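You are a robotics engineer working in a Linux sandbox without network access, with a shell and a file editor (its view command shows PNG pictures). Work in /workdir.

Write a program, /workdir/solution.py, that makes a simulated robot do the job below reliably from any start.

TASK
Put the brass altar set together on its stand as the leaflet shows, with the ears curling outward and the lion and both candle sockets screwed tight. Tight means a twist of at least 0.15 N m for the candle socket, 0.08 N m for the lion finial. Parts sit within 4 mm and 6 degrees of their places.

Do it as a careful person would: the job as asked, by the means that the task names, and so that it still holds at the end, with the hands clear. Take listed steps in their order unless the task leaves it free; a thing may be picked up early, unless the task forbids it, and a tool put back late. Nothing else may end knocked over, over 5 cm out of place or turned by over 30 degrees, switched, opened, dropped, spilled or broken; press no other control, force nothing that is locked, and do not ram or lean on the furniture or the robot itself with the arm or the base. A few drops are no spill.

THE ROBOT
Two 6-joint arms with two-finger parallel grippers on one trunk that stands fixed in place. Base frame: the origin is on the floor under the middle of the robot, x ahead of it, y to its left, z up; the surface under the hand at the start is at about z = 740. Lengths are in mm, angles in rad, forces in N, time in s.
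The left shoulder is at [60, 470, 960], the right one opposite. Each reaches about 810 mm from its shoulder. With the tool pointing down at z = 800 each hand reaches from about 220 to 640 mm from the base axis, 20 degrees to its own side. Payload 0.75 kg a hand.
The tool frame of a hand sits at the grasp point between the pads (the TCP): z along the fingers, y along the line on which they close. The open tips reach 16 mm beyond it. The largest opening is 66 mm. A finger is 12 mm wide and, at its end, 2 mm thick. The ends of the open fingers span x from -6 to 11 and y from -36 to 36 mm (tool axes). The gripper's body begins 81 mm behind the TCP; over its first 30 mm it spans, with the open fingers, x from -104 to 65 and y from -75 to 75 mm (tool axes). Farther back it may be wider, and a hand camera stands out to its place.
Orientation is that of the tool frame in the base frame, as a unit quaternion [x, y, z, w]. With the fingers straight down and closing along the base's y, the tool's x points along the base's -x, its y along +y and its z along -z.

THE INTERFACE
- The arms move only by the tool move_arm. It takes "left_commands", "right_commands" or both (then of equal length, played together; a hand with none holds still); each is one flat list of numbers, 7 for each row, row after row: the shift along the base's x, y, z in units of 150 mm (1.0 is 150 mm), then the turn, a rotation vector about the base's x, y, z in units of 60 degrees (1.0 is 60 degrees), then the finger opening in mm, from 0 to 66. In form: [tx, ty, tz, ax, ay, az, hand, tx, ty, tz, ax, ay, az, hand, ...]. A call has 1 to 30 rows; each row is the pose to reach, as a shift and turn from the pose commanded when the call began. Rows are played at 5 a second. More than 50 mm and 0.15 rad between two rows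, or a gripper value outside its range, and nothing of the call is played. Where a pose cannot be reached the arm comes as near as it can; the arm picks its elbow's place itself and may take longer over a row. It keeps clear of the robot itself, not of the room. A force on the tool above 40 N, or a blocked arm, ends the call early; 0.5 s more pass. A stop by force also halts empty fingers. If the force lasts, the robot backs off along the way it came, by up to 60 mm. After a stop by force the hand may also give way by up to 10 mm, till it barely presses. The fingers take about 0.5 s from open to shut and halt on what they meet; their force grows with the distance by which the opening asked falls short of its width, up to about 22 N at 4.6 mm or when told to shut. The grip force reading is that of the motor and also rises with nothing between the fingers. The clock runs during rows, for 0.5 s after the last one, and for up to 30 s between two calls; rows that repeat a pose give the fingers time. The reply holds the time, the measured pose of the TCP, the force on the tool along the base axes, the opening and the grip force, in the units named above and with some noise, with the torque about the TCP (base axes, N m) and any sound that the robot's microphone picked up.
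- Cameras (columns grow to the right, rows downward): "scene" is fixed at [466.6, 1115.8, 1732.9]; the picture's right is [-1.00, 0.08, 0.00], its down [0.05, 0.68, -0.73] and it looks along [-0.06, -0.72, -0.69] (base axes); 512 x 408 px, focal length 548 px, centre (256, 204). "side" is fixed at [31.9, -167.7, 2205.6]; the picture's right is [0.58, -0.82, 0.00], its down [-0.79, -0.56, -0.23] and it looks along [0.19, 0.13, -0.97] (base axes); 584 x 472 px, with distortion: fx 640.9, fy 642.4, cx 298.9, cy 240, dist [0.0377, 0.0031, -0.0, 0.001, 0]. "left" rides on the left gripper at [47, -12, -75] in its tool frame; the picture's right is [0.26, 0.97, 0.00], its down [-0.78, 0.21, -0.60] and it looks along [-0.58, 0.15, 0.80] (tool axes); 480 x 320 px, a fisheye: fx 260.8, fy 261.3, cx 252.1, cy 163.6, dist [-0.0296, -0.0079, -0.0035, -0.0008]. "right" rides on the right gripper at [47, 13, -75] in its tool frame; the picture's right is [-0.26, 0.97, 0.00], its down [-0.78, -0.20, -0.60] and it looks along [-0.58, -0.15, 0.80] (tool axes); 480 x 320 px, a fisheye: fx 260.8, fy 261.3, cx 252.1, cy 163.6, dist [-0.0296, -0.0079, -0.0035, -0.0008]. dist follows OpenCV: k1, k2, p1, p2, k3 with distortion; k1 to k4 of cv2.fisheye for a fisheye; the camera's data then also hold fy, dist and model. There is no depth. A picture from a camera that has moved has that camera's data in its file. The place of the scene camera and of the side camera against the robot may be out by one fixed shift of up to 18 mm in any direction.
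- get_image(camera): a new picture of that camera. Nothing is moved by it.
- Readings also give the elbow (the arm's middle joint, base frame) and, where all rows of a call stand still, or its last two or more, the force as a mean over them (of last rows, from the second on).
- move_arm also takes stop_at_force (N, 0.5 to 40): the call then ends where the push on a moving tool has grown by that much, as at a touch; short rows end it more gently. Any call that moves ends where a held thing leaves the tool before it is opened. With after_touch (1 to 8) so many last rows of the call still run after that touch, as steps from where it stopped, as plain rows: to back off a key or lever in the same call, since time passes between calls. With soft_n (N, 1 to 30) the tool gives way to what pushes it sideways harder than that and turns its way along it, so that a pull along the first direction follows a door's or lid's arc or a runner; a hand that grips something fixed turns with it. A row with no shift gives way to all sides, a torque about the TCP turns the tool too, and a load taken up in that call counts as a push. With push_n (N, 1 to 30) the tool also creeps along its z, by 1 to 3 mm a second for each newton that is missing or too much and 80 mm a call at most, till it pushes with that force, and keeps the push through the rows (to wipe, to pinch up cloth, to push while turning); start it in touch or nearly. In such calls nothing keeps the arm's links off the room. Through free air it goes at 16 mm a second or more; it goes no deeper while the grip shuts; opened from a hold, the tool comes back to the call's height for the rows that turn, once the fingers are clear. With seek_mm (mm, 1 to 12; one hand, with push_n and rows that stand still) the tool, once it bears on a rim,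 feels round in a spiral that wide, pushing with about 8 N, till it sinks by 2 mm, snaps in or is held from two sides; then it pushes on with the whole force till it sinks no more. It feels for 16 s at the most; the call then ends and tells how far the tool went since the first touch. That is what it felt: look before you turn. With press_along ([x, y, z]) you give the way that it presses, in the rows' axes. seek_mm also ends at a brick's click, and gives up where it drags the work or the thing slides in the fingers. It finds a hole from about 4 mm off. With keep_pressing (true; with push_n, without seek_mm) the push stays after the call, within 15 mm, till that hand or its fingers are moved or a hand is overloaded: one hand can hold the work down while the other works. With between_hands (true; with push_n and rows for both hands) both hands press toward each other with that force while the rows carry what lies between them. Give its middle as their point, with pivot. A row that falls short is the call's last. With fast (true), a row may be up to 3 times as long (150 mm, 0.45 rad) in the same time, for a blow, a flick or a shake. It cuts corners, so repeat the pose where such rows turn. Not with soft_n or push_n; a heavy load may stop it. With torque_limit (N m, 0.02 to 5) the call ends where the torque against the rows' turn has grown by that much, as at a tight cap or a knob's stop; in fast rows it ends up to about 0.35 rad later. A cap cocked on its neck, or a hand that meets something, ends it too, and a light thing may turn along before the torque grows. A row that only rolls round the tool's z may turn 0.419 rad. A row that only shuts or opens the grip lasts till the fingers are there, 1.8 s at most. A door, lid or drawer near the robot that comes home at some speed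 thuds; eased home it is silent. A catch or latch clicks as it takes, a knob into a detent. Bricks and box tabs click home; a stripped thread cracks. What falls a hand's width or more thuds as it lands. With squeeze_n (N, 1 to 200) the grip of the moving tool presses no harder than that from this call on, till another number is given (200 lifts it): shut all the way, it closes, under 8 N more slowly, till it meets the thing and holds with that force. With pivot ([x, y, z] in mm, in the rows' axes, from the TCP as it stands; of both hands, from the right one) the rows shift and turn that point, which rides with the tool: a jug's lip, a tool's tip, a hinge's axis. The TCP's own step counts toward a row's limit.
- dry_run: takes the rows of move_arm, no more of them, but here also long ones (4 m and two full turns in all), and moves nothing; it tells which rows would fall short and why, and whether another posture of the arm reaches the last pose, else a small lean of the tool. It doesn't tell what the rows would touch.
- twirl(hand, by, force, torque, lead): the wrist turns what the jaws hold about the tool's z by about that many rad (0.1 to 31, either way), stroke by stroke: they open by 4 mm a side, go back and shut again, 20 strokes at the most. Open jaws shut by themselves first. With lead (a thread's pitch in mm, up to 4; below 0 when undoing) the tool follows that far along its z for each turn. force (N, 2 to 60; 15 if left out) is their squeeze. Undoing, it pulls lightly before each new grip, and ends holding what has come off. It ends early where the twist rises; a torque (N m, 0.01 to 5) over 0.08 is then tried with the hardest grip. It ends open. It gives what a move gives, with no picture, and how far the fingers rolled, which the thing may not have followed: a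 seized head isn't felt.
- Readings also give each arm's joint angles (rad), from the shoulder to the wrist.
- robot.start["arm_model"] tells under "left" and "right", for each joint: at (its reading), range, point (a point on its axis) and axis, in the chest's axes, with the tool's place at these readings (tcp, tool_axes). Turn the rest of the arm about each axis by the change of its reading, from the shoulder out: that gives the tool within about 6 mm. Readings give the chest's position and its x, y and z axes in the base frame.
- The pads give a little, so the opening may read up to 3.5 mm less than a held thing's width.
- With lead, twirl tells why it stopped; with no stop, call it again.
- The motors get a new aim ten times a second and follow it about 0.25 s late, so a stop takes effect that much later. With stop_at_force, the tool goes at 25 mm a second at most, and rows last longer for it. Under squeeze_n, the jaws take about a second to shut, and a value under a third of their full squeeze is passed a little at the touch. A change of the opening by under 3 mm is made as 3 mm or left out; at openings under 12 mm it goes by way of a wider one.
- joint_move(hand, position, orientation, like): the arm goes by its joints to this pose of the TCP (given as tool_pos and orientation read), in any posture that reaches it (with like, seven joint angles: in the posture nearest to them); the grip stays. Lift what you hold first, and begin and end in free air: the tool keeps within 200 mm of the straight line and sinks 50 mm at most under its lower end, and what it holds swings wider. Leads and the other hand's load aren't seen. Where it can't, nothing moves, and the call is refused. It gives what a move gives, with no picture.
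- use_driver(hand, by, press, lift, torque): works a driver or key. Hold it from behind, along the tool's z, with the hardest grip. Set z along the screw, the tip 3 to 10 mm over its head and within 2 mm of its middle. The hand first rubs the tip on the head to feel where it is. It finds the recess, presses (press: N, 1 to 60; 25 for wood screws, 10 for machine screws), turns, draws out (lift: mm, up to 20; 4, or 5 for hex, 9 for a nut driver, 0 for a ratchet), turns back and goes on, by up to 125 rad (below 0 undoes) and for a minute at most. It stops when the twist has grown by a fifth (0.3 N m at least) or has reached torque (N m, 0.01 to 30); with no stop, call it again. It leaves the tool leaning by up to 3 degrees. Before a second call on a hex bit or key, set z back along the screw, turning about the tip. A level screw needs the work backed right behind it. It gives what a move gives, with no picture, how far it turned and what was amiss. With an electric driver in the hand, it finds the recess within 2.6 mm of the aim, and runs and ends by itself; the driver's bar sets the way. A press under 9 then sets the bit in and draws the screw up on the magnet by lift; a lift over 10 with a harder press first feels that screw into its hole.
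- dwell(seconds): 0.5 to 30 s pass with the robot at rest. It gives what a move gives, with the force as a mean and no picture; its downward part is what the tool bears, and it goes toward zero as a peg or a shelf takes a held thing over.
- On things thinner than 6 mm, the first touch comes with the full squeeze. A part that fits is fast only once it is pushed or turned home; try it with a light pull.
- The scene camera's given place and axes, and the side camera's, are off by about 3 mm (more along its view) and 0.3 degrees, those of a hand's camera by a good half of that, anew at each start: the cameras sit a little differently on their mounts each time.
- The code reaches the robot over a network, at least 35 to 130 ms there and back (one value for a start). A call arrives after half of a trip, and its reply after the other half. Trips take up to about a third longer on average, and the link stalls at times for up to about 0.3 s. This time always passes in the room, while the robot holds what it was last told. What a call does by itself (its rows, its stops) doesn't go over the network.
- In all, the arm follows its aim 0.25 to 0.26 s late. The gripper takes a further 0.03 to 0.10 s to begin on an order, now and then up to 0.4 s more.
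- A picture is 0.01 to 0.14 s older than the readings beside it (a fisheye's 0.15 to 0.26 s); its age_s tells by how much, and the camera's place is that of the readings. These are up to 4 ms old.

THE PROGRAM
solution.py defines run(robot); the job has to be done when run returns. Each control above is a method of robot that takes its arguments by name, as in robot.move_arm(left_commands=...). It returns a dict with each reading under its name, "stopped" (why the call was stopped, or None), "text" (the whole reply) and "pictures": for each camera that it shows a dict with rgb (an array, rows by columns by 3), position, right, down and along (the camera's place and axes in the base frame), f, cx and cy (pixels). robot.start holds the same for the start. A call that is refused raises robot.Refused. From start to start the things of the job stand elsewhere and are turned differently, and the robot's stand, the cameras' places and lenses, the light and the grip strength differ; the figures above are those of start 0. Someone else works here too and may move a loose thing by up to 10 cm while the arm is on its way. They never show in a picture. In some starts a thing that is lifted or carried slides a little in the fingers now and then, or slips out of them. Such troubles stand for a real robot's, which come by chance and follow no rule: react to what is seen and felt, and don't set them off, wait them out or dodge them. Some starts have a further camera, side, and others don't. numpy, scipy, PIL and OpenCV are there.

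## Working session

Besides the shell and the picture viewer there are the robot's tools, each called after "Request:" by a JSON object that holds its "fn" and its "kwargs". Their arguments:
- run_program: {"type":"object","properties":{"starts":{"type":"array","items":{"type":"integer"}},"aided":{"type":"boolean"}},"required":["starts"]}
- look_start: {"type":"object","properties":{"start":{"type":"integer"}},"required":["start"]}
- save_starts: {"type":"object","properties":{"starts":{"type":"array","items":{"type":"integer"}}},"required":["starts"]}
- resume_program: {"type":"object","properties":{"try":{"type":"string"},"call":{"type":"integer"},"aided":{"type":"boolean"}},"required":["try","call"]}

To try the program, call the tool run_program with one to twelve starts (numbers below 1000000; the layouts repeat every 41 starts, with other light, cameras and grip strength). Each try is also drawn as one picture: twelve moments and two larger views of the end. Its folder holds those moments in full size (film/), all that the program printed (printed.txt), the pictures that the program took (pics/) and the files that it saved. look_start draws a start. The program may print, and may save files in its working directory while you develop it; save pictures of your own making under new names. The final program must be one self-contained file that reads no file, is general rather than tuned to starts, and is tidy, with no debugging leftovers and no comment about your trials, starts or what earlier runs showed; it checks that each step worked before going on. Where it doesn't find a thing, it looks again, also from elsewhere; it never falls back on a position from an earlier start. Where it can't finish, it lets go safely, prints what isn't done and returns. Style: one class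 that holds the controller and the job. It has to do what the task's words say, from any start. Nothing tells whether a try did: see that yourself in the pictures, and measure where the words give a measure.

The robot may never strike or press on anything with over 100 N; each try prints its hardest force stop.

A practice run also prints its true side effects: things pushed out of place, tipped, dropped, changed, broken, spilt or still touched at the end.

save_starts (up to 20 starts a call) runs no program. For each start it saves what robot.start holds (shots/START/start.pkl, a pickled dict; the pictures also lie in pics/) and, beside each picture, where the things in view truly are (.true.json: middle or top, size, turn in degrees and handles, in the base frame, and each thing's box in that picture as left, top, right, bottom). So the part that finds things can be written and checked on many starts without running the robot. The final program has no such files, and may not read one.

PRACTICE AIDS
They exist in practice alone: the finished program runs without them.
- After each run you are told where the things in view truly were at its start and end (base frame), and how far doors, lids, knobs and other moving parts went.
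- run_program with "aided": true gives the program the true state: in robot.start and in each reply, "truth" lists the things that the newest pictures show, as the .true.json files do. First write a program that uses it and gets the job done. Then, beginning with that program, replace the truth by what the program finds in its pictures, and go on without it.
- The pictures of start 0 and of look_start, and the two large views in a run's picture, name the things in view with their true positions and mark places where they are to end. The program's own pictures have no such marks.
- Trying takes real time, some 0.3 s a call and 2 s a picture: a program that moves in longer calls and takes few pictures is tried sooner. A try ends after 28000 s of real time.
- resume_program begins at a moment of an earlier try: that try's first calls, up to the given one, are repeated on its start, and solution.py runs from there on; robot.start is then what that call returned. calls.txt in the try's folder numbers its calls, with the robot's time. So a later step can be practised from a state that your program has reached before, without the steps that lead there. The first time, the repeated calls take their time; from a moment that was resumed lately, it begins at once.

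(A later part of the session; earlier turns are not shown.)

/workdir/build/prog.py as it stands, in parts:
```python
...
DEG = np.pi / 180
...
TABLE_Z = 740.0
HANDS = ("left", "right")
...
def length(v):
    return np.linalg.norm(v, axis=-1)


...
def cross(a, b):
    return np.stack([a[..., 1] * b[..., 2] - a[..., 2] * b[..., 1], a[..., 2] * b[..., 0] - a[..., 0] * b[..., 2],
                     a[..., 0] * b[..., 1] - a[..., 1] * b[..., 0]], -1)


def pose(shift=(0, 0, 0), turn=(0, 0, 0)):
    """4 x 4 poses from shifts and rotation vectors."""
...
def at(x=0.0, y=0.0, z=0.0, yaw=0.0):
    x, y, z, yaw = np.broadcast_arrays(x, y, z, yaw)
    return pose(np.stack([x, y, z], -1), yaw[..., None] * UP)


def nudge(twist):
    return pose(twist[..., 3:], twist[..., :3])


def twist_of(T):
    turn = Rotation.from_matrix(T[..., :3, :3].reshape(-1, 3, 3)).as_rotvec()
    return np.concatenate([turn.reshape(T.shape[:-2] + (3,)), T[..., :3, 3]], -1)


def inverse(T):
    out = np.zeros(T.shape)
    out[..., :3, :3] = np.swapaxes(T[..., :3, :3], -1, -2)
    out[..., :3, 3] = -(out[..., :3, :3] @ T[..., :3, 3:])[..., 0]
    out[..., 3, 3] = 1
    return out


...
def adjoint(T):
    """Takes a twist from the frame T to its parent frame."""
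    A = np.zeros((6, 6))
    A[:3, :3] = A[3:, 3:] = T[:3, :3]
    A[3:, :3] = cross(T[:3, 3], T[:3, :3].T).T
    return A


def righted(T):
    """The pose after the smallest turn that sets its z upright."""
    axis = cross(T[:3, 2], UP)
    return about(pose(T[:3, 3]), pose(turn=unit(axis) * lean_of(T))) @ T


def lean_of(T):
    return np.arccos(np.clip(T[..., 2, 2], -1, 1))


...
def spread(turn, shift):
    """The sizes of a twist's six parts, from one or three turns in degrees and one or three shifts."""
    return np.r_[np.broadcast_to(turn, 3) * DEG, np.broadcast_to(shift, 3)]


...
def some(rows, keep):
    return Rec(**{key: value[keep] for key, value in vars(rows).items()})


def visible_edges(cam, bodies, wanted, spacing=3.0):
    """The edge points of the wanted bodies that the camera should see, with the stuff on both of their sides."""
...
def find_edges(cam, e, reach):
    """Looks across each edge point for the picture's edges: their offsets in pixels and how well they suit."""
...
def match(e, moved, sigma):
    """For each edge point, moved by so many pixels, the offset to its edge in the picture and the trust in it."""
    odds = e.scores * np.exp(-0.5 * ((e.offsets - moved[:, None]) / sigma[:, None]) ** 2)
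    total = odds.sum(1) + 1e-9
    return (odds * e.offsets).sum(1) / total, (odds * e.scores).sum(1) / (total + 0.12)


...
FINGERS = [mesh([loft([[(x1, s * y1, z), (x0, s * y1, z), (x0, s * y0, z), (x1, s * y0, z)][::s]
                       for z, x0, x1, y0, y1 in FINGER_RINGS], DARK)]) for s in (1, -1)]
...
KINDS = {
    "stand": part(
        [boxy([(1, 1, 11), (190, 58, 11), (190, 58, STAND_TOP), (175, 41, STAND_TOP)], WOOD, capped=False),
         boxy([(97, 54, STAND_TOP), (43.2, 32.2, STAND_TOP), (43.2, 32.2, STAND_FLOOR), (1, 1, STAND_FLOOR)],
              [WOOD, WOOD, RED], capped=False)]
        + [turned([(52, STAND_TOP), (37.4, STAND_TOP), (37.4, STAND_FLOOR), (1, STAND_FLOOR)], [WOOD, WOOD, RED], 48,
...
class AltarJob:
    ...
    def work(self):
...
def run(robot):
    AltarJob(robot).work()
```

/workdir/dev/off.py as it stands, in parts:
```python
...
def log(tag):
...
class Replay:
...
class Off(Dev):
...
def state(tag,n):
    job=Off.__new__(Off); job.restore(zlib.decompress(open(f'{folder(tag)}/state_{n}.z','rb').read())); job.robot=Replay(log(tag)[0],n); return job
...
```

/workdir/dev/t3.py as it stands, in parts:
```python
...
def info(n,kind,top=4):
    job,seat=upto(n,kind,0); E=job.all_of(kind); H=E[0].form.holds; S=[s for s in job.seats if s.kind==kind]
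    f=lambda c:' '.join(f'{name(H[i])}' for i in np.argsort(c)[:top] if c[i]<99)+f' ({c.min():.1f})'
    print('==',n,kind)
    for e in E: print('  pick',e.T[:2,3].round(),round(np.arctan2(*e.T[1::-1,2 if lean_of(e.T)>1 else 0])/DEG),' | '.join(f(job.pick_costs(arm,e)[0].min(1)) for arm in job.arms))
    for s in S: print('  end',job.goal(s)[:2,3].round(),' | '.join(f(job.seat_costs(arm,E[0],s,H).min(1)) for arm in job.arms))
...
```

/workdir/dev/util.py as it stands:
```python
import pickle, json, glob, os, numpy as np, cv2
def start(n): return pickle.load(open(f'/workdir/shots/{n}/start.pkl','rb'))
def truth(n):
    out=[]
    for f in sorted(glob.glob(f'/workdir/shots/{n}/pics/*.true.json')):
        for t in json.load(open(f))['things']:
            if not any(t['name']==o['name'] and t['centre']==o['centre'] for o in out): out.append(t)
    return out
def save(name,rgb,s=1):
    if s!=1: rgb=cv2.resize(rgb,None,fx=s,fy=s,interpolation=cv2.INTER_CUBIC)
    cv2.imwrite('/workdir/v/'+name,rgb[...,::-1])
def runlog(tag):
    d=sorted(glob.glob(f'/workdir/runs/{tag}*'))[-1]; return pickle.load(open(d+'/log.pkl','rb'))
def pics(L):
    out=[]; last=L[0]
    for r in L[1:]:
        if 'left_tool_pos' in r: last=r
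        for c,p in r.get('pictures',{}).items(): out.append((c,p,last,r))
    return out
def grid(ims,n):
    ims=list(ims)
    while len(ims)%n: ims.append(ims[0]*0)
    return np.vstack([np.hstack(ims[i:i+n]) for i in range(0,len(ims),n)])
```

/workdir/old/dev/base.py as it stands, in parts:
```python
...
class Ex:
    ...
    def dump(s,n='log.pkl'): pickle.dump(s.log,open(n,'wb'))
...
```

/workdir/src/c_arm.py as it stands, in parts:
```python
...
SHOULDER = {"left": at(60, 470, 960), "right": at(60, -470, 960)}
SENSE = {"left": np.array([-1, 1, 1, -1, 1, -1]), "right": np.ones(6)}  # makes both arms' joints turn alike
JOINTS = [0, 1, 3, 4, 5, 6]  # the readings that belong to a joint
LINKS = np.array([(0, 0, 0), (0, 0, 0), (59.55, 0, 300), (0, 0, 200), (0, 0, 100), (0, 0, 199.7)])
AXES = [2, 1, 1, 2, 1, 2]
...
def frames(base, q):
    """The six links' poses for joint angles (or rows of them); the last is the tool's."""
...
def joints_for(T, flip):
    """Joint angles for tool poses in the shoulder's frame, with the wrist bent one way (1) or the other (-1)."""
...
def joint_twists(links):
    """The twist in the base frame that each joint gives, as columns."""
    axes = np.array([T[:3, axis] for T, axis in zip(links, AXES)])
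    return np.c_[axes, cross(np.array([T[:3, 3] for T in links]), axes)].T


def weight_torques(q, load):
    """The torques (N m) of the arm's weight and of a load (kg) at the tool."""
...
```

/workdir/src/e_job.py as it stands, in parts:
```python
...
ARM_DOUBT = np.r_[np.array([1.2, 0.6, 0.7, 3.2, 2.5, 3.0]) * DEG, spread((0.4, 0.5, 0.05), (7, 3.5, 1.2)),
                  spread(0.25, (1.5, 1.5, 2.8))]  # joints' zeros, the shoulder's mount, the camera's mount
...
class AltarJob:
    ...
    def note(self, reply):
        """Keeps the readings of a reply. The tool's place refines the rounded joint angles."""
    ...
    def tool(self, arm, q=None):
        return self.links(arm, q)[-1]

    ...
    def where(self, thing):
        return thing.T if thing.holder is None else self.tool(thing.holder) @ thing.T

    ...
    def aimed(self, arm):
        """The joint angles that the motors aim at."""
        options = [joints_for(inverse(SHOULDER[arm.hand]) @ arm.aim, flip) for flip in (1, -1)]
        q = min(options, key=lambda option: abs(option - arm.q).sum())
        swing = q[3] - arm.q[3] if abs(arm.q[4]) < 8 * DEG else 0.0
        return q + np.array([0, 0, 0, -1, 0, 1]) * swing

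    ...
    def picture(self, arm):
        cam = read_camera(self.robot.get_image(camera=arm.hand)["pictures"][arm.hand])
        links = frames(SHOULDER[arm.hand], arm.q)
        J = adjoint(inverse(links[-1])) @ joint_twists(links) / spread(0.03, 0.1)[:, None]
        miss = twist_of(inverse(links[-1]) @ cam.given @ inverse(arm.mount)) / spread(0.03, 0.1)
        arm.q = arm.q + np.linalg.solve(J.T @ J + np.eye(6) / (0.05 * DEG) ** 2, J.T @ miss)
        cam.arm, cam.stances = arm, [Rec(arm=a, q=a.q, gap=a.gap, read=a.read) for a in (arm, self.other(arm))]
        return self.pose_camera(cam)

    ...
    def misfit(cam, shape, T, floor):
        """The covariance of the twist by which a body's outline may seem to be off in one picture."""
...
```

View /workdir/v/a.png

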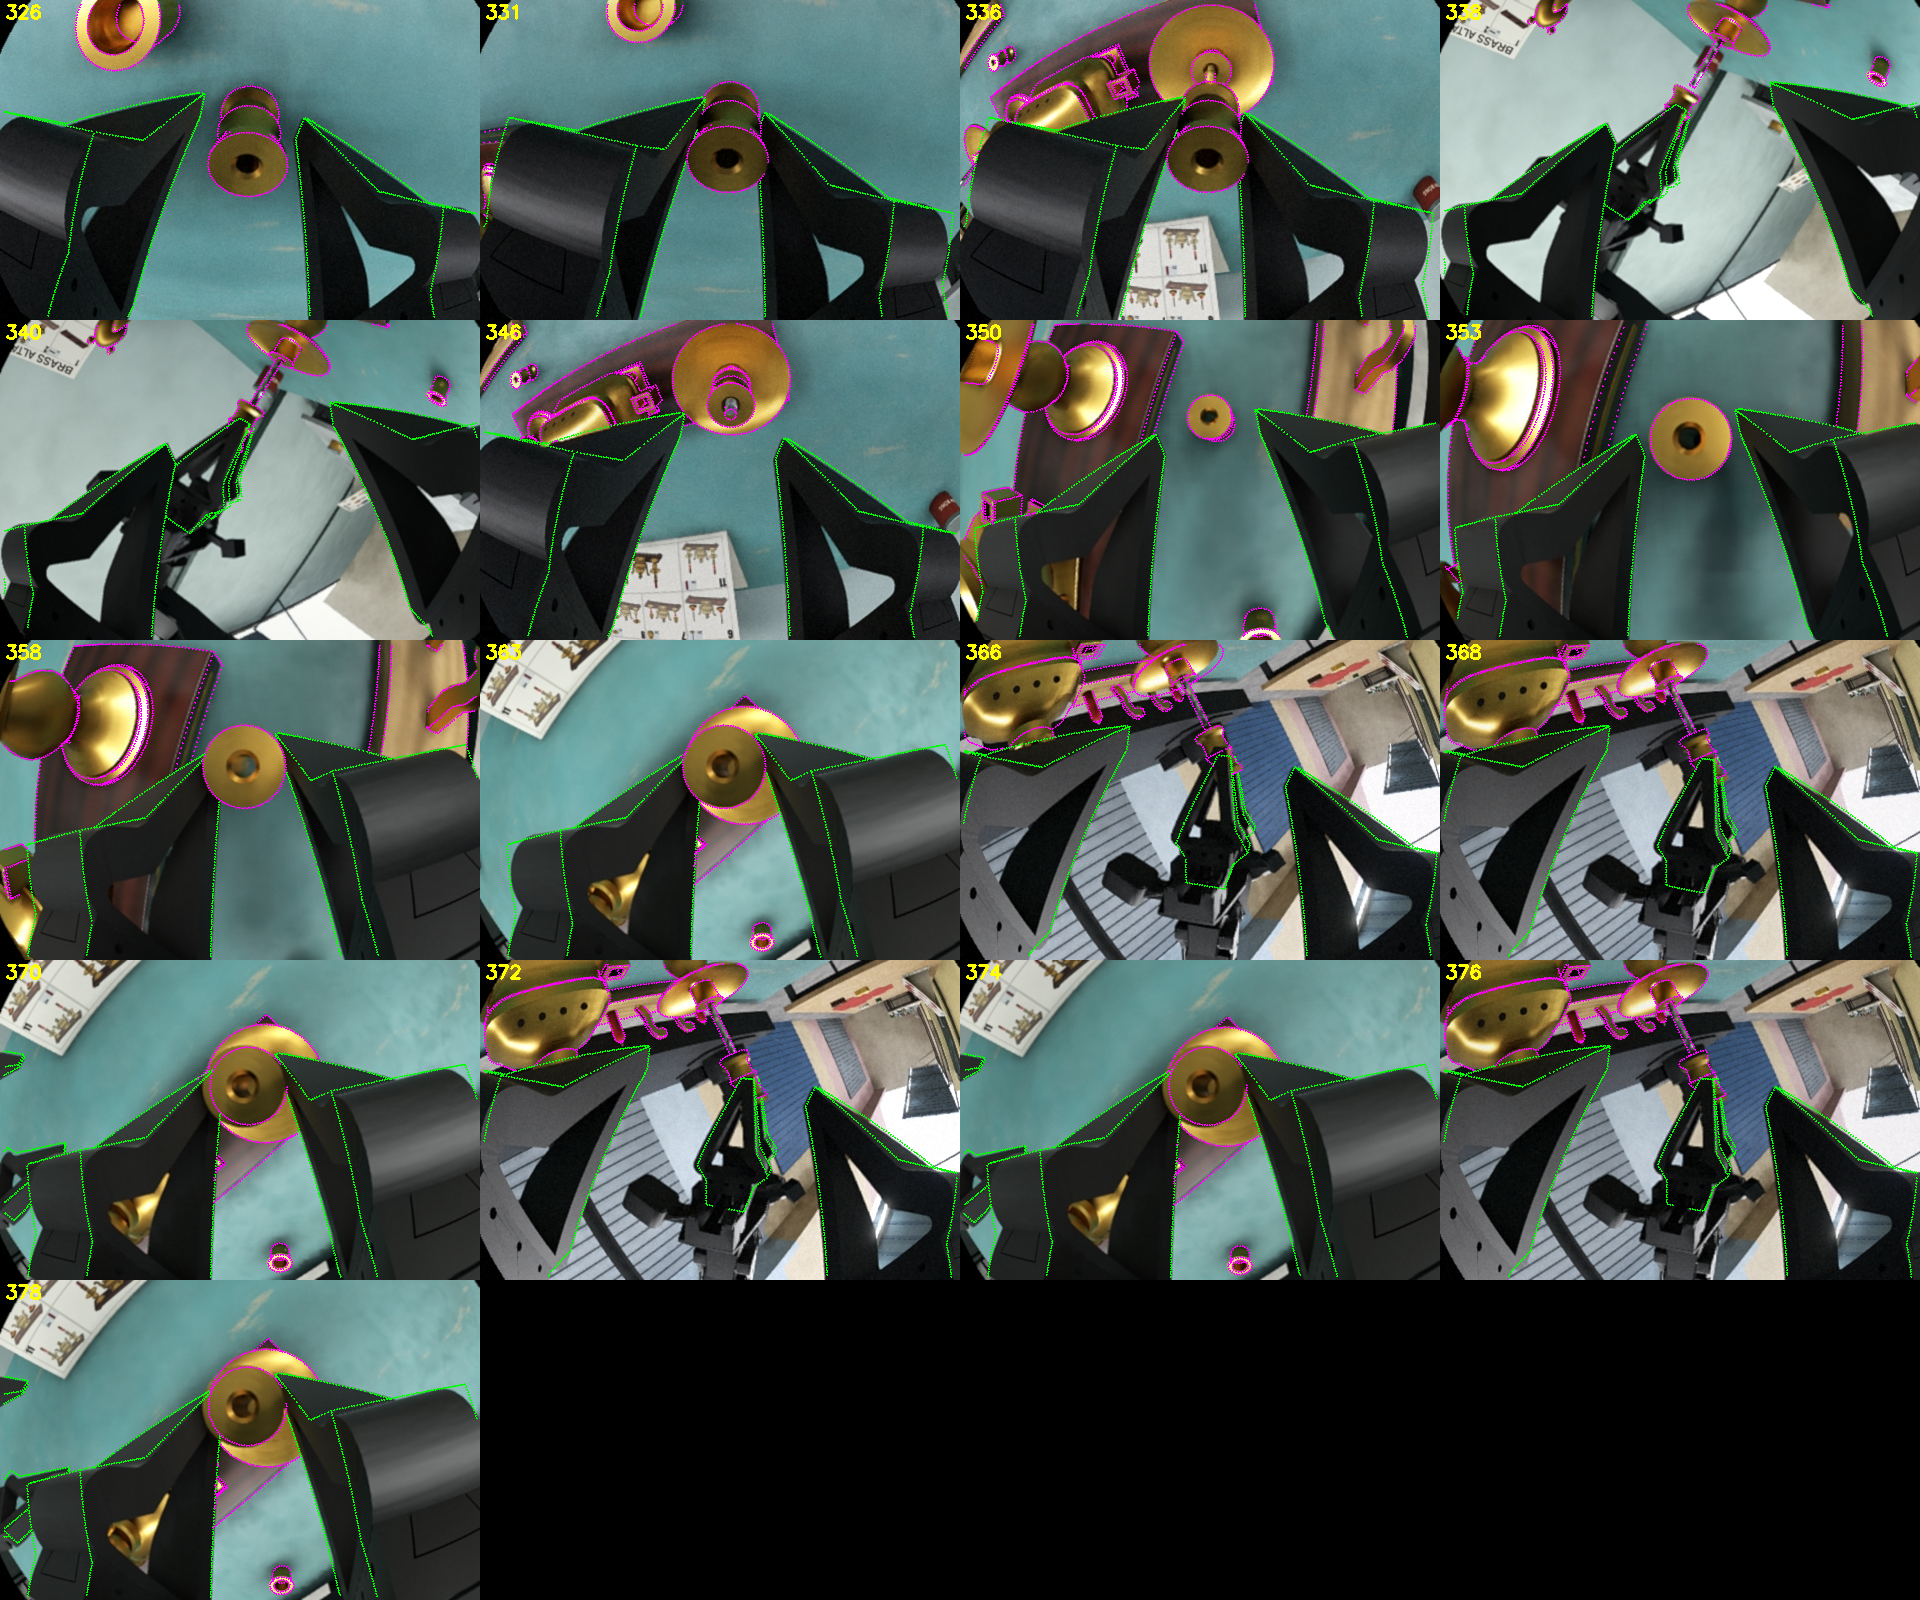

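```bash
cd /workdir/dev && export OMP_NUM_THREADS=1 && cat > meas.py <<'E'
"""Per-picture, per-body pose measurements (information form) of a run -> pickle."""
from off import *
def measure(tag):
    calls,seen=log(tag); job=Off(Replay(calls)); out=[]; epoch={}; status={}; lastq={}; side={a.hand:np.zeros(6) for a in job.arms}
    for n in sorted(calls):
        name,k,r=calls[n]
        if name!='get_image':
            job.note(r)
            for a in job.arms:
                if a.hand in lastq: d=a.q-lastq[a.hand]; side[a.hand]=np.where(abs(d)>0.1*DEG,np.sign(d),side[a.hand])
                lastq[a.hand]=a.q.copy()
            continue
        if n not in seen: continue
        hand,T,F,th=seen[n]; job.robot.count=n-1; arm=job.arms[HANDS.index(hand)]; cam=job.picture(arm)
        if len(th)!=len(job.things): continue
        bodies=list(zip(FINGERS*2,F))+[(KINDS[k].mesh,a) for k,b,a,fit,held in th]; nf=len(F)
        bodies=[list(b) for b in bodies]; start=[b[1].copy() for b in bodies]
        for it,(reach,sig) in enumerate(((7,2.5),(5,1.4),(4,0.9),(4,0.9))):
            e=visible_edges(cam,[tuple(b) for b in bodies],range(len(bodies)),2.5); find_edges(cam,e,reach); res={}
            for i in np.unique(e.body):
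                m=some(e,e.body==i); J=np.c_[cross(m.x,m.normal),m.normal]/m.size[:,None]
                A=adjoint(pose(bodies[i][0].middle))*spread(1.5,1.5); P=np.linalg.inv(A@A.T); d=np.zeros(6); d0=twist_of(inverse(start[i])@bodies[i][1])
                for _ in range(3):
                    off,tr=match(m,J@d,np.full(len(J),sig)); W=J.T*tr/sig**2*2.5/3; H=W@J; b=W@off; d=np.linalg.solve(H+P,b-P@d0)
                res[i]=(bodies[i][1].copy(),H,b,tr.mean(),len(tr),np.sqrt((tr*(off-J@d)**2).sum()/(tr.sum()+1e-9)),(tr*(off-J@d)*m.size*m.outline).sum()/((tr*m.outline).sum()+1e-9))
                bodies[i][1]=bodies[i][1]@nudge(d)
        items=[]; load={h:None for h in HANDS}
        for i in range(len(bodies)):
            if i>=nf:
                kind,_,a,fit,held=th[i-nf]; W=T@a; holder=None
                if held: holder=min(job.arms,key=lambda x:length(job.tool(x)[:3,3]-W[:3,3])).hand; load[holder]=kind
                if status.get(i,'x')!=holder: epoch[i]=epoch.get(i,0)+1; status[i]=holder
                key=(i-nf,epoch[i])
            else: kind='finger'; holder=cam.stances[i//2].arm.hand; key=('f',i%2,cam.stances[i//2].gap)
            if i in res and res[i][4]>=12:
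                Z,H,b,tr,cnt,rms,bias=res[i]; M=job.misfit(cam,bodies[i][0],Z,0.08 if i>=nf else 0.3); S=np.linalg.inv(np.eye(6)+H@M)
                items.append(dict(kind=kind,key=key,holder=holder,Z=Z,H=S@H,b=S@b,trust=tr,count=cnt,rms=rms,bias=bias,world=T@Z))
        out.append(dict(n=n,hand=hand,q={s.arm.hand:s.q for s in cam.stances},side={h:v.copy() for h,v in side.items()},load=load,T=T,items=items,mount=arm.mount,read={a.hand:tuple(a.read) for a in job.arms}))
    pickle.dump(out,open(f'/workdir/dev/m_{tag}.pkl','wb'))
for tag in sys.argv[1:]: measure(tag)
E
cat > ba3.py <<'E'
"""Global fit of arm models to the measurements of a run."""
from off import *
from scipy.optimize import least_squares
BASE=dict(zero=ARM_DOUBT[:6],base=ARM_DOUBT[6:12],mount=ARM_DOUBT[12:18])
EXTRA=dict(flex=np.array([.01,.2,.3,.5,.5,.5])*DEG,loadflex=np.array([.01,.2,.3,.5,.5,.5])*DEG,lash=np.full(6,.2*DEG),gain=np.full(6,.01),sin=np.full(6,.5*DEG),cos=np.full(6,.5*DEG),
  link=np.tile(spread(.3,1.5),5),tip=spread(.5,1.5))
def chain(hand,q,p,load,side):
    tau=weight_torques(q,0); tl=weight_torques(q,KINDS[load].kg if load else 0)-tau; g=lambda k,n=6:p.get(k,np.zeros(n))
    qq=q+p['zero']+g('flex')*(tau+tl)+g('loadflex')*tl+g('lash')*side+g('gain')*q+g('sin')*np.sin(2*q)+g('cos')*np.cos(2*q)
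    T=SHOULDER[hand]@nudge(p['base']); L=[]; pre=[]
    for j,(off,ax,a) in enumerate(zip(LINKS,AXES,qq)):
        T=T@pose(off)
        if j and 'link' in p: pre.append(T); T=T@nudge(p['link'][6*j-6:6*j])
        T=T@pose(turn=np.eye(3)[ax]*a); L.append(T)
    Jq=joint_twists(L); J=dict(zero=Jq,base=adjoint(SHOULDER[hand]),flex=Jq*(tau+tl),loadflex=Jq*tl,lash=Jq*side,gain=Jq*q,sin=Jq*np.sin(2*q),cos=Jq*np.cos(2*q),q=Jq)
    if pre: J['link']=np.concatenate([adjoint(x) for x in pre],1)
    return L[-1],J
def fit(tag,extras=(),fingers=False,held=True,show=False,qn=0.032):
    M=pickle.load(open(f'/workdir/dev/m_{tag}.pkl','rb')); groups={**BASE,**{k:EXTRA[k] for k in extras}}
    idx={}; sd=[]
    def slot(key,s):
        if key not in idx: idx[key]=np.arange(len(s))+len(sd); sd.extend(s)
        return idx[key]
    for h in HANDS:
        for k,s in groups.items(): slot((h,k),s)
    T0={}; rows=[]
    for m in M:
        for h in HANDS: slot((h,m['read'][h]),np.full(6,qn*DEG))
        for it in m['items']:
            if it['trust']<0.25 or (it['kind']=='finger' and not fingers) or (it['holder'] and it['kind']!='finger' and not held): continue
            if it['kind']!='finger' and it['key'] not in T0:
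                W=it['world']
                if it['holder']: W=inverse(m['T']@inverse(m['mount']))@W if it['holder']==m['hand'] else None
                elif lean_of(W)<0.2: W=righted(W)
                if W is None: continue
                flat=not it['holder'] and lean_of(W)<0.01 and it['kind'] not in('ear','candle','lion'); onT=flat and abs(W[2,3]-TABLE_Z)<3
                if onT: W=W.copy(); W[2,3]=TABLE_Z
                T0[it['key']]=W; slot(it['key'],spread((.1,.1,5) if flat else 5,(8,8,.1 if onT else 8)))
            w,V=np.linalg.eigh((it['H']+it['H'].T)/2*np.outer(spread(2,1),spread(2,1))); k=w>0.05
            R=(V[:,k]*np.sqrt(w[k])).T/spread(2,1); z=(V[:,k].T@(it['b']*spread(2,1)))/np.sqrt(w[k])
            rows.append((m,it,R,z))
    sd=np.array(sd); x=np.zeros(len(sd))
    for rnd in range(5):
        A=np.diag(1/sd**2); g=-x/sd**2; cache={}; chis=[]; info=[]
        for m,it,R,z in rows:
            if m['n'] not in cache:
                c={}
                for h in HANDS:
                    p={k:x[idx[h,k]] for k in groups}; T,J=chain(h,m['q'][h]+x[idx[h,m['read'][h]]],p,m['load'][h],m['side'][h])
                    c[h]=(T,[(idx[h,k],J[k]) for k in groups if k in J]+[(idx[h,m['read'][h]],J['q'])])
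                cache[m['n']]=c
            c=cache[m['n']]; h=m['hand']; eye=c[h][0]@m['mount']@nudge(x[idx[h,'mount']]); parts=[(i,-J) for i,J in c[h][1]]+[(idx[h,'mount'],-adjoint(eye))]
            if it['kind']=='finger': W=at(y=(1-2*it['key'][1])*it['key'][2]/2)
            else: W=T0[it['key']]@nudge(x[idx[it['key']]])
            if it['holder']: W=c[it['holder']][0]@W; parts+=c[it['holder']][1]
            Z=it['Z']; d=twist_of(inverse(Z)@inverse(eye)@W); G=R
            if it['kind']!='finger' and KINDS[it['kind']].turns>2:
                W=W@at(yaw=-d[2]); d=twist_of(inverse(Z)@inverse(eye)@W); own=adjoint(inverse(W)@(W@at(yaw=twist_of(inverse(W)@(c[it['holder']][0] if it['holder'] else np.eye(4))@T0[it['key']])[2])))
            else: own=np.eye(6)
            B=G@adjoint(inverse(W)); cols=[i for i,_ in parts]; Js=[B@J for _,J in parts]
            if it['kind']!='finger': cols.append(idx[it['key']]); Js.append(G@own)
            cols=np.concatenate(cols); Jm=np.concatenate(Js,1); r=z-G@d; chi=r@r/max(len(r),1); w=1/(1+chi/(4 if rnd>1 else 30))
            np.add.at(A,np.ix_(cols,cols),w*Jm.T@Jm); np.add.at(g,cols,w*Jm.T@r); chis.append(chi); info.append((m['n'],it['kind'],it['holder'],h,chi,len(r)))
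        x=x+np.linalg.solve(A,g)
    chis=np.array(chis); cost=sum(k*4*np.log(1+c/4) for *_,c,k in info)+((x/sd)**2).sum(); ev=cost+np.linalg.slogdet(A*np.outer(sd,sd))[1]
    qs=np.array([x[i] for k,i in idx.items() if k[0] in HANDS and isinstance(k[1],tuple)])
    print(tag,extras,f'n={len(chis)} cost {cost:.0f} evidence {ev:.0f} median chi {np.median(chis):.2f} round rms',(np.sqrt((qs**2).mean(0))/DEG*100).round(1))
    if show:
        C=np.sqrt(np.diag(np.linalg.inv(A)))
        for k in groups:
            for h in HANDS:
                u=spread(1,1) if k in('base','mount') else np.tile(spread(1,1),5) if k=='link' else (0.01 if k=='gain' else DEG)
                if k in extras or show>1: print('  ',k,h,x[idx[h,k]]/u,'+-',C[idx[h,k]]/u if k!='link' else '')
    return info,x,idx,T0
if __name__=='__main__':
    for ex in ((),('flex',),('loadflex',),('lash',),('gain',),('sin','cos'),('link',)): fit(sys.argv[1],ex,show=len(ex)==1 and ex[0]!='link')
E
time python meas.py 014_start19 && time python ba3.py 014_start19
```

```text
014_start19 () n=760 cost 2432 evidence 4270 median chi 0.26 round rms [1.3 1.6 1.3 1.  1.3 0.5]
014_start19 ('flex',) n=760 cost 2412 evidence 4297 median chi 0.26 round rms [1.3 1.5 1.2 1.  1.2 0.4]
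   flex left [ 0.   -0.01  0.   -0.01  0.08 -0.14] +- [0.01 0.01 0.01 0.05 0.05 0.26]
   flex right [ 0.    0.02 -0.01 -0.11 -0.09  0.05] +- [0.01 0.01 0.02 0.06 0.06 0.32]
014_start19 ('loadflex',) n=760 cost 2409 evidence 4273 median chi 0.26 round rms [1.3 1.5 1.2 1.  1.3 0.4]
   loadflex left [ 0.    0.05 -0.11 -0.08  0.13  0.  ] +- [0.01 0.01 0.03 0.13 0.19 0.5 ]
   loadflex right [ 0.    0.05  0.02 -0.17 -0.39  0.  ] +- [0.01 0.03 0.07 0.33 0.37 0.5 ]
014_start19 ('lash',) n=760 cost 2414 evidence 4327 median chi 0.26 round rms [1.3 1.6 1.3 1.  1.2 0.4]
   lash left [-0.   -0.    0.01  0.   -0.01  0.01] +- [0.01 0.01 0.01 0.01 0.01 0.01]
   lash right [ 0.01 -0.03 -0.01 -0.01 -0.02  0.01] +- [0.01 0.01 0.01 0.01 0.01 0.01]
014_start19 ('gain',) n=760 cost 2389 evidence 4304 median chi 0.26 round rms [1.3 1.6 1.2 1.1 1.1 0.4]
   gain left [ 0.01 -0.08  0.08  0.02  0.16  0.03] +- [0.05 0.07 0.05 0.03 0.04 0.03]
   gain right [ 0.17  0.26  0.03  0.01 -0.07  0.03] +- [0.05 0.08 0.06 0.05 0.05 0.02]
014_start19 ('sin', 'cos') n=760 cost 2370 evidence 4360 median chi 0.25 round rms [1.3 1.6 1.3 1.1 1.1 0.4]
014_start19 ('link',) n=760 cost 2325 evidence 4290 median chi 0.24 round rms [1.2 1.5 1.2 1.  1.1 0.5]
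real	0m19.173s
user	0m18.984s
sys	0m0.160s

real	0m17.259s
user	0m16.929s
sys	0m0.308s
```

```bash
cd /workdir/dev && export OMP_NUM_THREADS=1 && cat > t1.py <<'E'
from ba3 import *
tag='014_start19'; info,x,idx,T0=fit(tag,show=2)
calls,seen=log(tag); M=pickle.load(open(f'm_{tag}.pkl','rb'))
for m in M[18:]:
    n=m['n']; h=m['hand']; c=[i[4] for i in info if i[0]==n]
    nxt=next((calls[k][2] for k in range(n+1,n+4) if k in calls and calls[k][0]!='get_image'),None); prev=next(calls[k][2] for k in range(n-1,0,-1) if calls[k][0]!='get_image')
    p=list(calls[n][2]['pictures'].values())[0]
    moved=next((k for k in range(n+1,n+3) if k in calls and h+'_commands' in calls[k][1]),None)
    dq=(np.array(nxt[h+'_joint angles'])-prev[h+'_joint angles'])[JOINTS]/DEG if nxt and not moved else None
    if np.median(c)>0.9 or (dq is not None and abs(dq).max()>0.1): print(n,h,'chi',np.round(c,1)[:9],'age',p.get('age_s'),dq,(m['q'][h]/DEG).round())
k=calls[365][1]; print(np.array(k['left_commands']).reshape(-1,7)[-4:]*[150,150,150,60,60,60,1],calls[365][2]['clock'],calls[364][2]['clock'],calls[366][2].keys())
E
python t1.py
```

```text
014_start19 () n=760 cost 2432 evidence 4270 median chi 0.26 round rms [1.3 1.6 1.3 1.  1.3 0.5]
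   zero left [-0.6   0.99  0.03  1.45  0.5  -1.92] +- [0.25 0.06 0.04 0.02 0.02 0.25]
   zero right [ 1.04  0.37  0.3  -3.42  0.84 -0.56] +- [0.25 0.06 0.04 0.02 0.02 0.25]
   base left [ 0.1  -0.84 -0.    1.48 -1.42  1.78] +- [0.03 0.04 0.05 2.45 1.62 0.3 ]
   base right [-0.28 -0.48  0.    2.63  1.14  1.3 ] +- [0.03 0.04 0.05 2.53 1.61 0.31]
   mount left [-0.06  0.03 -0.03  1.26 -1.47  2.31] +- [0.02 0.15 0.2  0.22 0.11 0.13]
   mount right [ 0.    0.01 -0.02  0.22  1.54  1.28] +- [0.02 0.15 0.2  0.22 0.11 0.12]
48 left chi [1.7 1.1 0.1 0.9 1.9] age 0.23 None [-16.  36.  75. -16.  61.  61.]
52 left chi [0.1 0.8 0.3 0.8 0.4 0.2 0.2 0.4] age 0.228 [ 0.11  0.11 -0.17 -0.11  0.    0.  ] [-46.  36.  73. -13.  59.  50.]
54 right chi [3.6 0.3 0.8 0.1 0.2 0.4 0.2 0. ] age 0.208 [ 0.    0.11 -0.17 -0.11  0.    0.11] [  32.   26.  103.   64.   42. -106.]
56 right chi [1.1 4.4 0.9 0.7 0.1 0.  1.5 0.1 0.1] age 0.195 [0.   0.   0.   0.   0.11 0.  ] [  32.   26.  103.   64.   42. -106.]
60 left chi [0.1 1.4 0.4 1.1 0.7 0.  0.2 0. ] age 0.239 [ 0.   -0.23  0.23  0.    0.    0.  ] [-46.  36.  72. -14.  61.  51.]
63 right chi [0.4 2.  0.2 0.3 0.3 0.5 0.2 0.2 0.1] age 0.208 [-0.11  0.    0.    0.    0.    0.  ] [ 81.  24. 103. -56.  42. 105.]
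88 right chi [2.4 3.5 0.  0.3 1.2 0.  0.5 0.2 0.2] age 0.195 [-0.11 -0.11  0.    0.   -0.11  0.  ] [ 48.  44.  58.  26.  56. 132.]
90 left chi [17.1  0.7  0.4  0.8  0.   0.1  0.2] age 0.25 [0.   0.   0.11 0.   0.   0.  ] [-18.  24. 122. -94.  68.  68.]
92 left chi [13.6  0.4  0.4  0.6  0.1  0.2  0.3] age 0.23 [ 0.    0.11  0.    0.11  0.   -0.11] [-18.  24. 122. -94.  68.  68.]
116 left chi [0.2 0.4 0.1 0.1 0.  0.3 0.1 0.1 0. ] age 0.225 [-0.11  0.11  0.    0.11  0.   -0.11] [ -31.   32.  104. -104.   58.  -41.]
128 right chi [0.2 0.8 1.5 1.9 0.6 0.1 0.1] age 0.207 [ 0.    0.   -0.11  0.   -0.06  0.  ] [ 45.  18.  88.  31.  42. -50.]
151 right chi [0.5 2.9 0.2 0.  0.1] age 0.211 [ 0.29  0.11 -0.23 -0.57 -0.11  0.46] [46. 27. 87.  4. 49.  3.]
154 left chi [0.1 0.2 0.2 0.3 5.2 0.7 0.3 0.  0.1] age 0.24 [0.   0.11 0.   0.   0.   0.  ] [-68.  23. 125. 130.  38. -57.]
166 left chi [2.1 1.4 0.3] age 0.224 None [-38.  51.  53.  -8.  45.  13.]
169 left chi [10.8] age 0.233 None [-38.  62.  45.  -8.  43.  12.]
174 left chi [1.4] age 0.229 None [-38.  59.  43.  -7.  47.  11.]
178 left chi [0.3 1.7] age 0.222 [ 0.    0.06 -0.11  0.    0.06  0.  ] [-49.  23. 115.  51.  29. -91.]
180 right chi [1.2 0.1] age 0.195 [ 0.    0.    0.11  0.    0.   -0.11] [  37.   62.   33.   51.   67. -138.]
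189 left chi [0.7 1.9 6.1] age 0.222 None [-50.  14. 115.  38.  36. -77.]
205 right chi [0.2 0.9 0.1 1.6 0.4] age 0.185 [ 0.   -0.11 -0.23  0.    0.4   0.11] [ 50.  14.  90. -11.  47.  30.]
207 left chi [0.2 0.  0.1 0.3 1.4 1.2 0.2 0.1] age 0.242 [ 0.06  0.11  0.    0.    0.   -0.06] [-37.  15.  97. -58.  47.  88.]
226 left chi [1.2] age 0.23 None [ 15.  29. 124.  -2.  72.   1.]
236 left chi [1.5 0.9 0.3 0.5 0.4 0.4 0.2 0.1] age 0.221 [-0.06  0.11 -0.23  0.    0.11  0.  ] [-20.  30.  73. -43.  97. -62.]
239 right chi [0.6 0.3 0.8 1.7] age 0.193 [ 0.    0.11 -0.06 -0.11  0.    0.  ] [ 70.  40.  69. -65.  27.  83.]
245 right chi [0.6 0.4 0.6 1.4 0.9] age 0.211 [0.   0.11 0.   0.   0.   0.  ] [ 70.  40.  68. -65.  27.  83.]
249 right chi [0.9 0.4 1.4 1.3] age 0.188 None [ 70.  40.  68. -65.  27.  83.]
256 left chi [5.4 1.2 3.8 0.9 0.2] age 0.225 None [-18.  36.  77. -42.  91. -54.]
272 left chi [0.1 0.9 0.3 4.5 0.1 0.1] age 0.244 [ 0.   -0.23  0.17  0.    0.    0.  ] [-37.  21.  80.  -3.  80.  -6.]
274 right chi [0.2 0.8 0.3 0.  6.4 0.  0.1] age 0.198 [ 0.    0.11 -0.11  0.    0.    0.  ] [ 53.  21.  83.  25.  30. -64.]
276 right chi [0.2 0.4 0.4 0.1 9.9 0.1 0.2] age 0.211 [ 0.    0.   -0.11  0.   -0.11  0.  ] [ 53.  21.  83.  25.  30. -64.]
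280 right chi [0.3 0.4 0.3 0.1 5.9 0.1 0.2] age 0.189 [ 0.06  0.11 -0.11  0.    0.    0.  ] [ 53.  21.  83.  25.  30. -64.]
309 right chi [0.3 0.2 5.8 0.1] age 0.204 [ 0.11 -0.23 -0.17  0.11  0.    0.11] [46. 35. 56.  4. 88.  4.]
311 left chi [0.4 0.4 1.7 0.1] age 0.247 [0.   0.   0.   0.   0.   0.11] [-76.  17. 117. 110.  45. -63.]
336 left chi [0.2 0.6 5.  0.1 0.1 0.1 0. ] age 0.254 [ 0.   -0.11 -0.11  0.    0.11  0.  ] [-37.  20.  81.  -3.  79.  -5.]
338 right chi [0.9 1.3 0.1 0. ] age 0.201 [0.   0.11 0.   0.   0.   0.  ] [ 76.  29.  89. -83.  36.  59.]
353 right chi [1.5 0.2 1.6 0.7 1.4] age 0.185 None [ 66.  49.  75. -20.  75. -42.]
363 right chi [3.5 0.4 0.2 0.1] age 0.188 [ 0.11 -0.17  0.17  0.    0.    0.  ] [ 57.  34.  62. -25.  85. -88.]
366 left chi [ 1.4  1.6 18.4 13.4] age 0.253 [ 0.    0.    0.4  -0.11  0.    0.  ] [-29.  69.  12. -65.  93. 128.]
368 left chi [0.6 0.4 0.6 0.1] age 0.24 [0.   0.   0.11 0.   0.   0.  ] [-29.  69.  12. -65.  93. 128.]
372 left chi [0.5 0.7 0.6 0.1 0.7] age 0.23 [0.   0.   0.11 0.   0.   0.  ] [-29.  69.  12. -65.  93. 128.]
376 left chi [0.5 0.5 0.1] age 0.234 [ 0.    0.    0.    0.    0.   -0.11] [-29.  69.  12. -65.  93. 128.]
[[ 16.75 -10.03 -29.08  -0.06   0.28   3.27  66.  ]
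 [ 25.72 -15.06 -46.03  -0.06   0.42   5.13  66.  ]
 [ 28.8  -16.72 -52.11  -0.05   0.46   5.79  66.  ]
 [ 28.8  -16.72 -52.11  -0.05   0.46   5.79  66.  ]] 708.8 707.4 dict_keys(['stopped', 'text', 'taken', 'truth', 'pictures'])
```

```bash
cd /workdir/dev && export OMP_NUM_THREADS=1 && cat > t1.py <<'E'
from off import *
job=state('014_start19',347)
Off.say=lambda s,*a:None
sw=Off.swing
def swing(s,arm,stops,*a,**k):
    print(s.robot.count,arm.hand,'from',(arm.q/DEG).round(),'stops',(np.array(stops)/DEG).round().tolist()); r=sw(s,arm,stops,*a,**k); print('   at',(arm.q/DEG).round(1),'aimed',(s.aimed(arm)/DEG).round(1),'trim',(arm.trim/DEG).round(2)); return r
Off.swing=swing
try: job.work()
except Exception as e: print(repr(e))
E
python t1.py
```

```text
347 left from [-38.  20.  75.  -2.  85.  -6.] stops [[-38.0, 20.0, 75.0, -2.0, 85.0, -6.0], [10.0, -48.0, 118.0, 0.0, 100.0, 0.0], [10.0, -48.0, 118.0, -0.0, 100.0, -0.0]]
   at [ 10.7 -46.3 116.3  -0.1 100.8   0.5] aimed [  9.7 -46.9 118.1   1.3 100.   -0.4] trim [ 0.77 -0.31 -1.   -1.04  0.21  0.95  0.01 -0.   -0.02  0.07 -0.    0.24]
348 right from [-11. -47. 117.   1. 102.  -1.] stops [[-11.0, -47.0, 117.0, 1.0, 102.0, -1.0], [67.0, 38.0, 72.0, -19.0, 89.0, -45.0], [67.0, 44.0, 71.0, -19.0, 84.0, -45.0]]
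   at [ 67.5  43.1  71.4 -18.9  84.4 -45. ] aimed [ 68.   43.5  70.8 -20.4  83.6 -44.3] trim [-0.3  -0.81 -0.46  0.84  0.51 -1.04 -0.06  0.06  0.12  0.11  0.06  0.2 ]
358 right from [ 66.  45.  75. -20.  79. -45.] stops [[66.0, 35.0, 76.0, -20.0, 88.0, -45.0], [57.0, 30.0, 62.0, -25.0, 88.0, -89.0], [57.0, 33.0, 62.0, -25.0, 86.0, -89.0]]
   at [ 57.2  34.3  58.8 -24.8  87.8 -89.5] aimed [ 57.4  33.1  60.9 -26.1  84.9 -88.3] trim [-0.4  -0.73 -0.66  1.06  0.96 -1.17 -0.06  0.05  0.1   0.11  0.05  0.2 ]
363 left from [ 12. -47. 117.  -0. 101.   1.] stops [[12.0, -47.0, 117.0, -0.0, 101.0, 1.0], [-28.0, 51.0, 34.0, -66.0, 97.0, 137.0], [-28.0, 61.0, 28.0, -66.0, 89.0, 137.0]]
   at [-29.3  69.2  11.7 -65.1  93.5 127.5] aimed [-29.3  60.7  28.2 -65.3  88.2 136.1] trim [ 0.77 -0.31 -1.   -1.04  0.21  0.95  0.01 -0.   -0.02  0.07 -0.    0.24]
379 left from [-29.  69.  12. -65.  93. 128.] stops [[-28.0, 53.0, 34.0, -70.0, 74.0, 101.0], [12.0, -45.0, 94.0, 16.0, 110.0, -2.0], [10.0, -48.0, 118.0, -0.0, 100.0, -0.0]]
   at [-29.3  69.6  11.8 -65.   93.7 127.1] aimed [-30.   68.2  12.3 -64.2  93.4 126.1] trim [ 0.77 -0.31 -1.   -1.04  0.21  0.95  0.01 -0.   -0.02  0.07 -0.    0.24]
RuntimeError('the left arm was stopped on its way')
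```

```bash
cd /workdir/dev && export OMP_NUM_THREADS=1 && cat >> off.py <<'E'
import re
def notes(r): return [l[:220] for l in r['text'].split('\n') if not re.match(r'(left|right)(_| joints allow)|clock|chest',l)]
def qof(r,h): return np.array(r[h+'_joint angles'])[JOINTS]*SENSE[h]
E
cat > t1.py <<'E'
from off import *
calls,seen=log('014_start19')
for n in (364,365,367): print(n,notes(calls[n][2]),(qof(calls[n][2],'left')/DEG).round(1),calls[n][2]['left_ft_force'],calls[n][2]['clock'])
# aim chain and regression
for tag in ('014_start19','014_start3','014_start12'):
  calls,seen=log(tag)
  for h in HANDS:
    q0=qof(calls[0][2],h); aim=frames(SHOULDER[h],q0)[-1]; R=[]; prev=None; side=np.zeros(6); last=q0
    for n in sorted(calls):
        name,k,r=calls[n]
        if h+'_commands' not in k: continue
        if r['stopped'] or 'out of reach' in r['text']: break
        rows=np.array(k[h+'_commands']).reshape(-1,7); A=pose(aim[:3,3]+rows[:,:3]*150,rows[:,3:6]*60*DEG)@pose(-aim[:3,3])@aim
        Q=joints_for(inverse(SHOULDER[h])@A,1); aim=A[-1]
        for qq in Q: side=np.clip(side+(qq-last)/(0.4*DEG),-1,1); last=qq
        q=qof(r,h)
        if 10<r[h+'_finger_gap'] and r[h+'_grip_force']<15 and abs(q-Q[-1]).max()<4*DEG and len(rows)<30: R.append((n,q,Q[-1],side.copy(),aim))
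    for model in ('joint','cart','both'):
        X=[];Y=[];Js=[]
        for n,q,qc,side,aim in R:
            L=frames(SHOULDER[h],qc); J=adjoint(inverse(L[-1]))@joint_twists(L); Ji=np.linalg.inv(J); tau=weight_torques(q,0)
            C=Ji@block_diag(np.eye(3),aim[:3,:3].T); cols=[np.diag(tau),-np.diag(side),-np.diag(side*abs(tau))]
            if model!='joint': cols.append(C)
            if model!='cart': cols.append(np.eye(6))
            W=J/spread(.15,.6)[:,None]; X.append(W@np.concatenate(cols,1)); Y.append(W@(q-qc))
        X=np.concatenate(X);Y=np.concatenate(Y); p=np.linalg.solve(X.T@X+np.diag(np.r_[np.full(18,(1/(.5*DEG))**2),np.full(X.shape[1]-18,1e-3)]),X.T@Y); r=(Y-X@p).reshape(-1,6)*spread(.15,.6)/spread(1,1)
        print(tag[4:],h,model,len(R),'rms',r.std(0),('off',p[18:24]/spread(1,1)) if model=='cart' else '')
        if model=='cart' and '19' in tag: print('    sag',p[:6]/DEG,'band',p[6:12]/DEG,'bandtau',p[12:18]/DEG)
E
python t1.py
```

```text
364 [] [-29.2  58.3  22.8 -65.   98.6 130.3] [-8.6, 5.9, -2.0] 707.4
365 [] [-29.3  69.2  11.7 -65.1  93.5 127.5] [0.2, 0.2, 1.2] 708.8
367 [] [-29.3  69.2  12.1 -65.   93.5 127.5] [0.5, -0.8, -0.5] 711.2
start19 left joint 67 rms [0.45 0.46 0.44 2.15 1.61 1.77] 
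start19 left cart 67 rms [0.18 0.16 0.23 0.94 1.18 0.96] ('off', array([ 1.04, -0.77,  0.02,  0.4 , -0.09,  8.32]))
    sag [ 0.    0.16  0.17  0.51  0.39 -0.24] band [0.28 0.14 0.29 0.19 0.14 0.34] bandtau [ 0.    0.09  0.03 -0.27 -0.05 -0.37]
start19 left both 67 rms [0.18 0.16 0.22 0.91 1.01 0.94] 
start19 right joint 62 rms [0.36 0.47 0.36 1.83 1.14 1.5 ] 
start19 right cart 62 rms [0.12 0.14 0.17 0.9  1.01 0.7 ] ('off', array([-0.92, -0.87, -0.01,  0.41,  0.52,  7.83]))
    sag [ 0.    0.17  0.17  0.6   0.38 -0.12] band [0.19 0.24 0.34 0.07 0.02 0.2 ] bandtau [ 0.    0.07  0.02  0.05  0.48 -0.09]
start19 right both 62 rms [0.12 0.14 0.17 0.9  0.99 0.69] 
start3 left joint 28 rms [0.49 0.4  0.3  1.55 1.1  1.6 ] 
start3 left cart 28 rms [0.12 0.15 0.15 0.73 0.77 0.83] ('off', array([ 1.06, -0.94, -0.06,  0.75, -1.28,  8.19]))
start3 left both 28 rms [0.12 0.13 0.15 0.68 0.74 0.8 ] 
start3 right joint 23 rms [0.52 0.43 0.46 1.83 1.27 1.17] 
start3 right cart 23 rms [0.13 0.11 0.14 0.76 0.77 0.74] ('off', array([-1.07, -0.93,  0.16,  1.76,  0.86,  9.21]))
start3 right both 23 rms [0.11 0.11 0.14 0.68 0.71 0.65] 
start12 left joint 18 rms [0.35 0.49 0.46 1.04 1.62 1.19] 
start12 left cart 18 rms [0.13 0.14 0.16 0.54 0.72 0.79] ('off', array([ 1.14, -0.87, -0.11,  0.8 , -0.27,  9.27]))
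start12 left both 18 rms [0.13 0.13 0.16 0.56 0.67 0.74] 
start12 right joint 15 rms [0.52 0.5  0.5  1.61 1.63 1.74] 
start12 right cart 15 rms [0.13 0.12 0.16 0.99 0.95 1.11] ('off', array([-1.09, -1.01,  0.18,  0.89,  0.38,  9.72]))
start12 right both 15 rms [0.13 0.13 0.15 0.95 0.98 0.93] 
```

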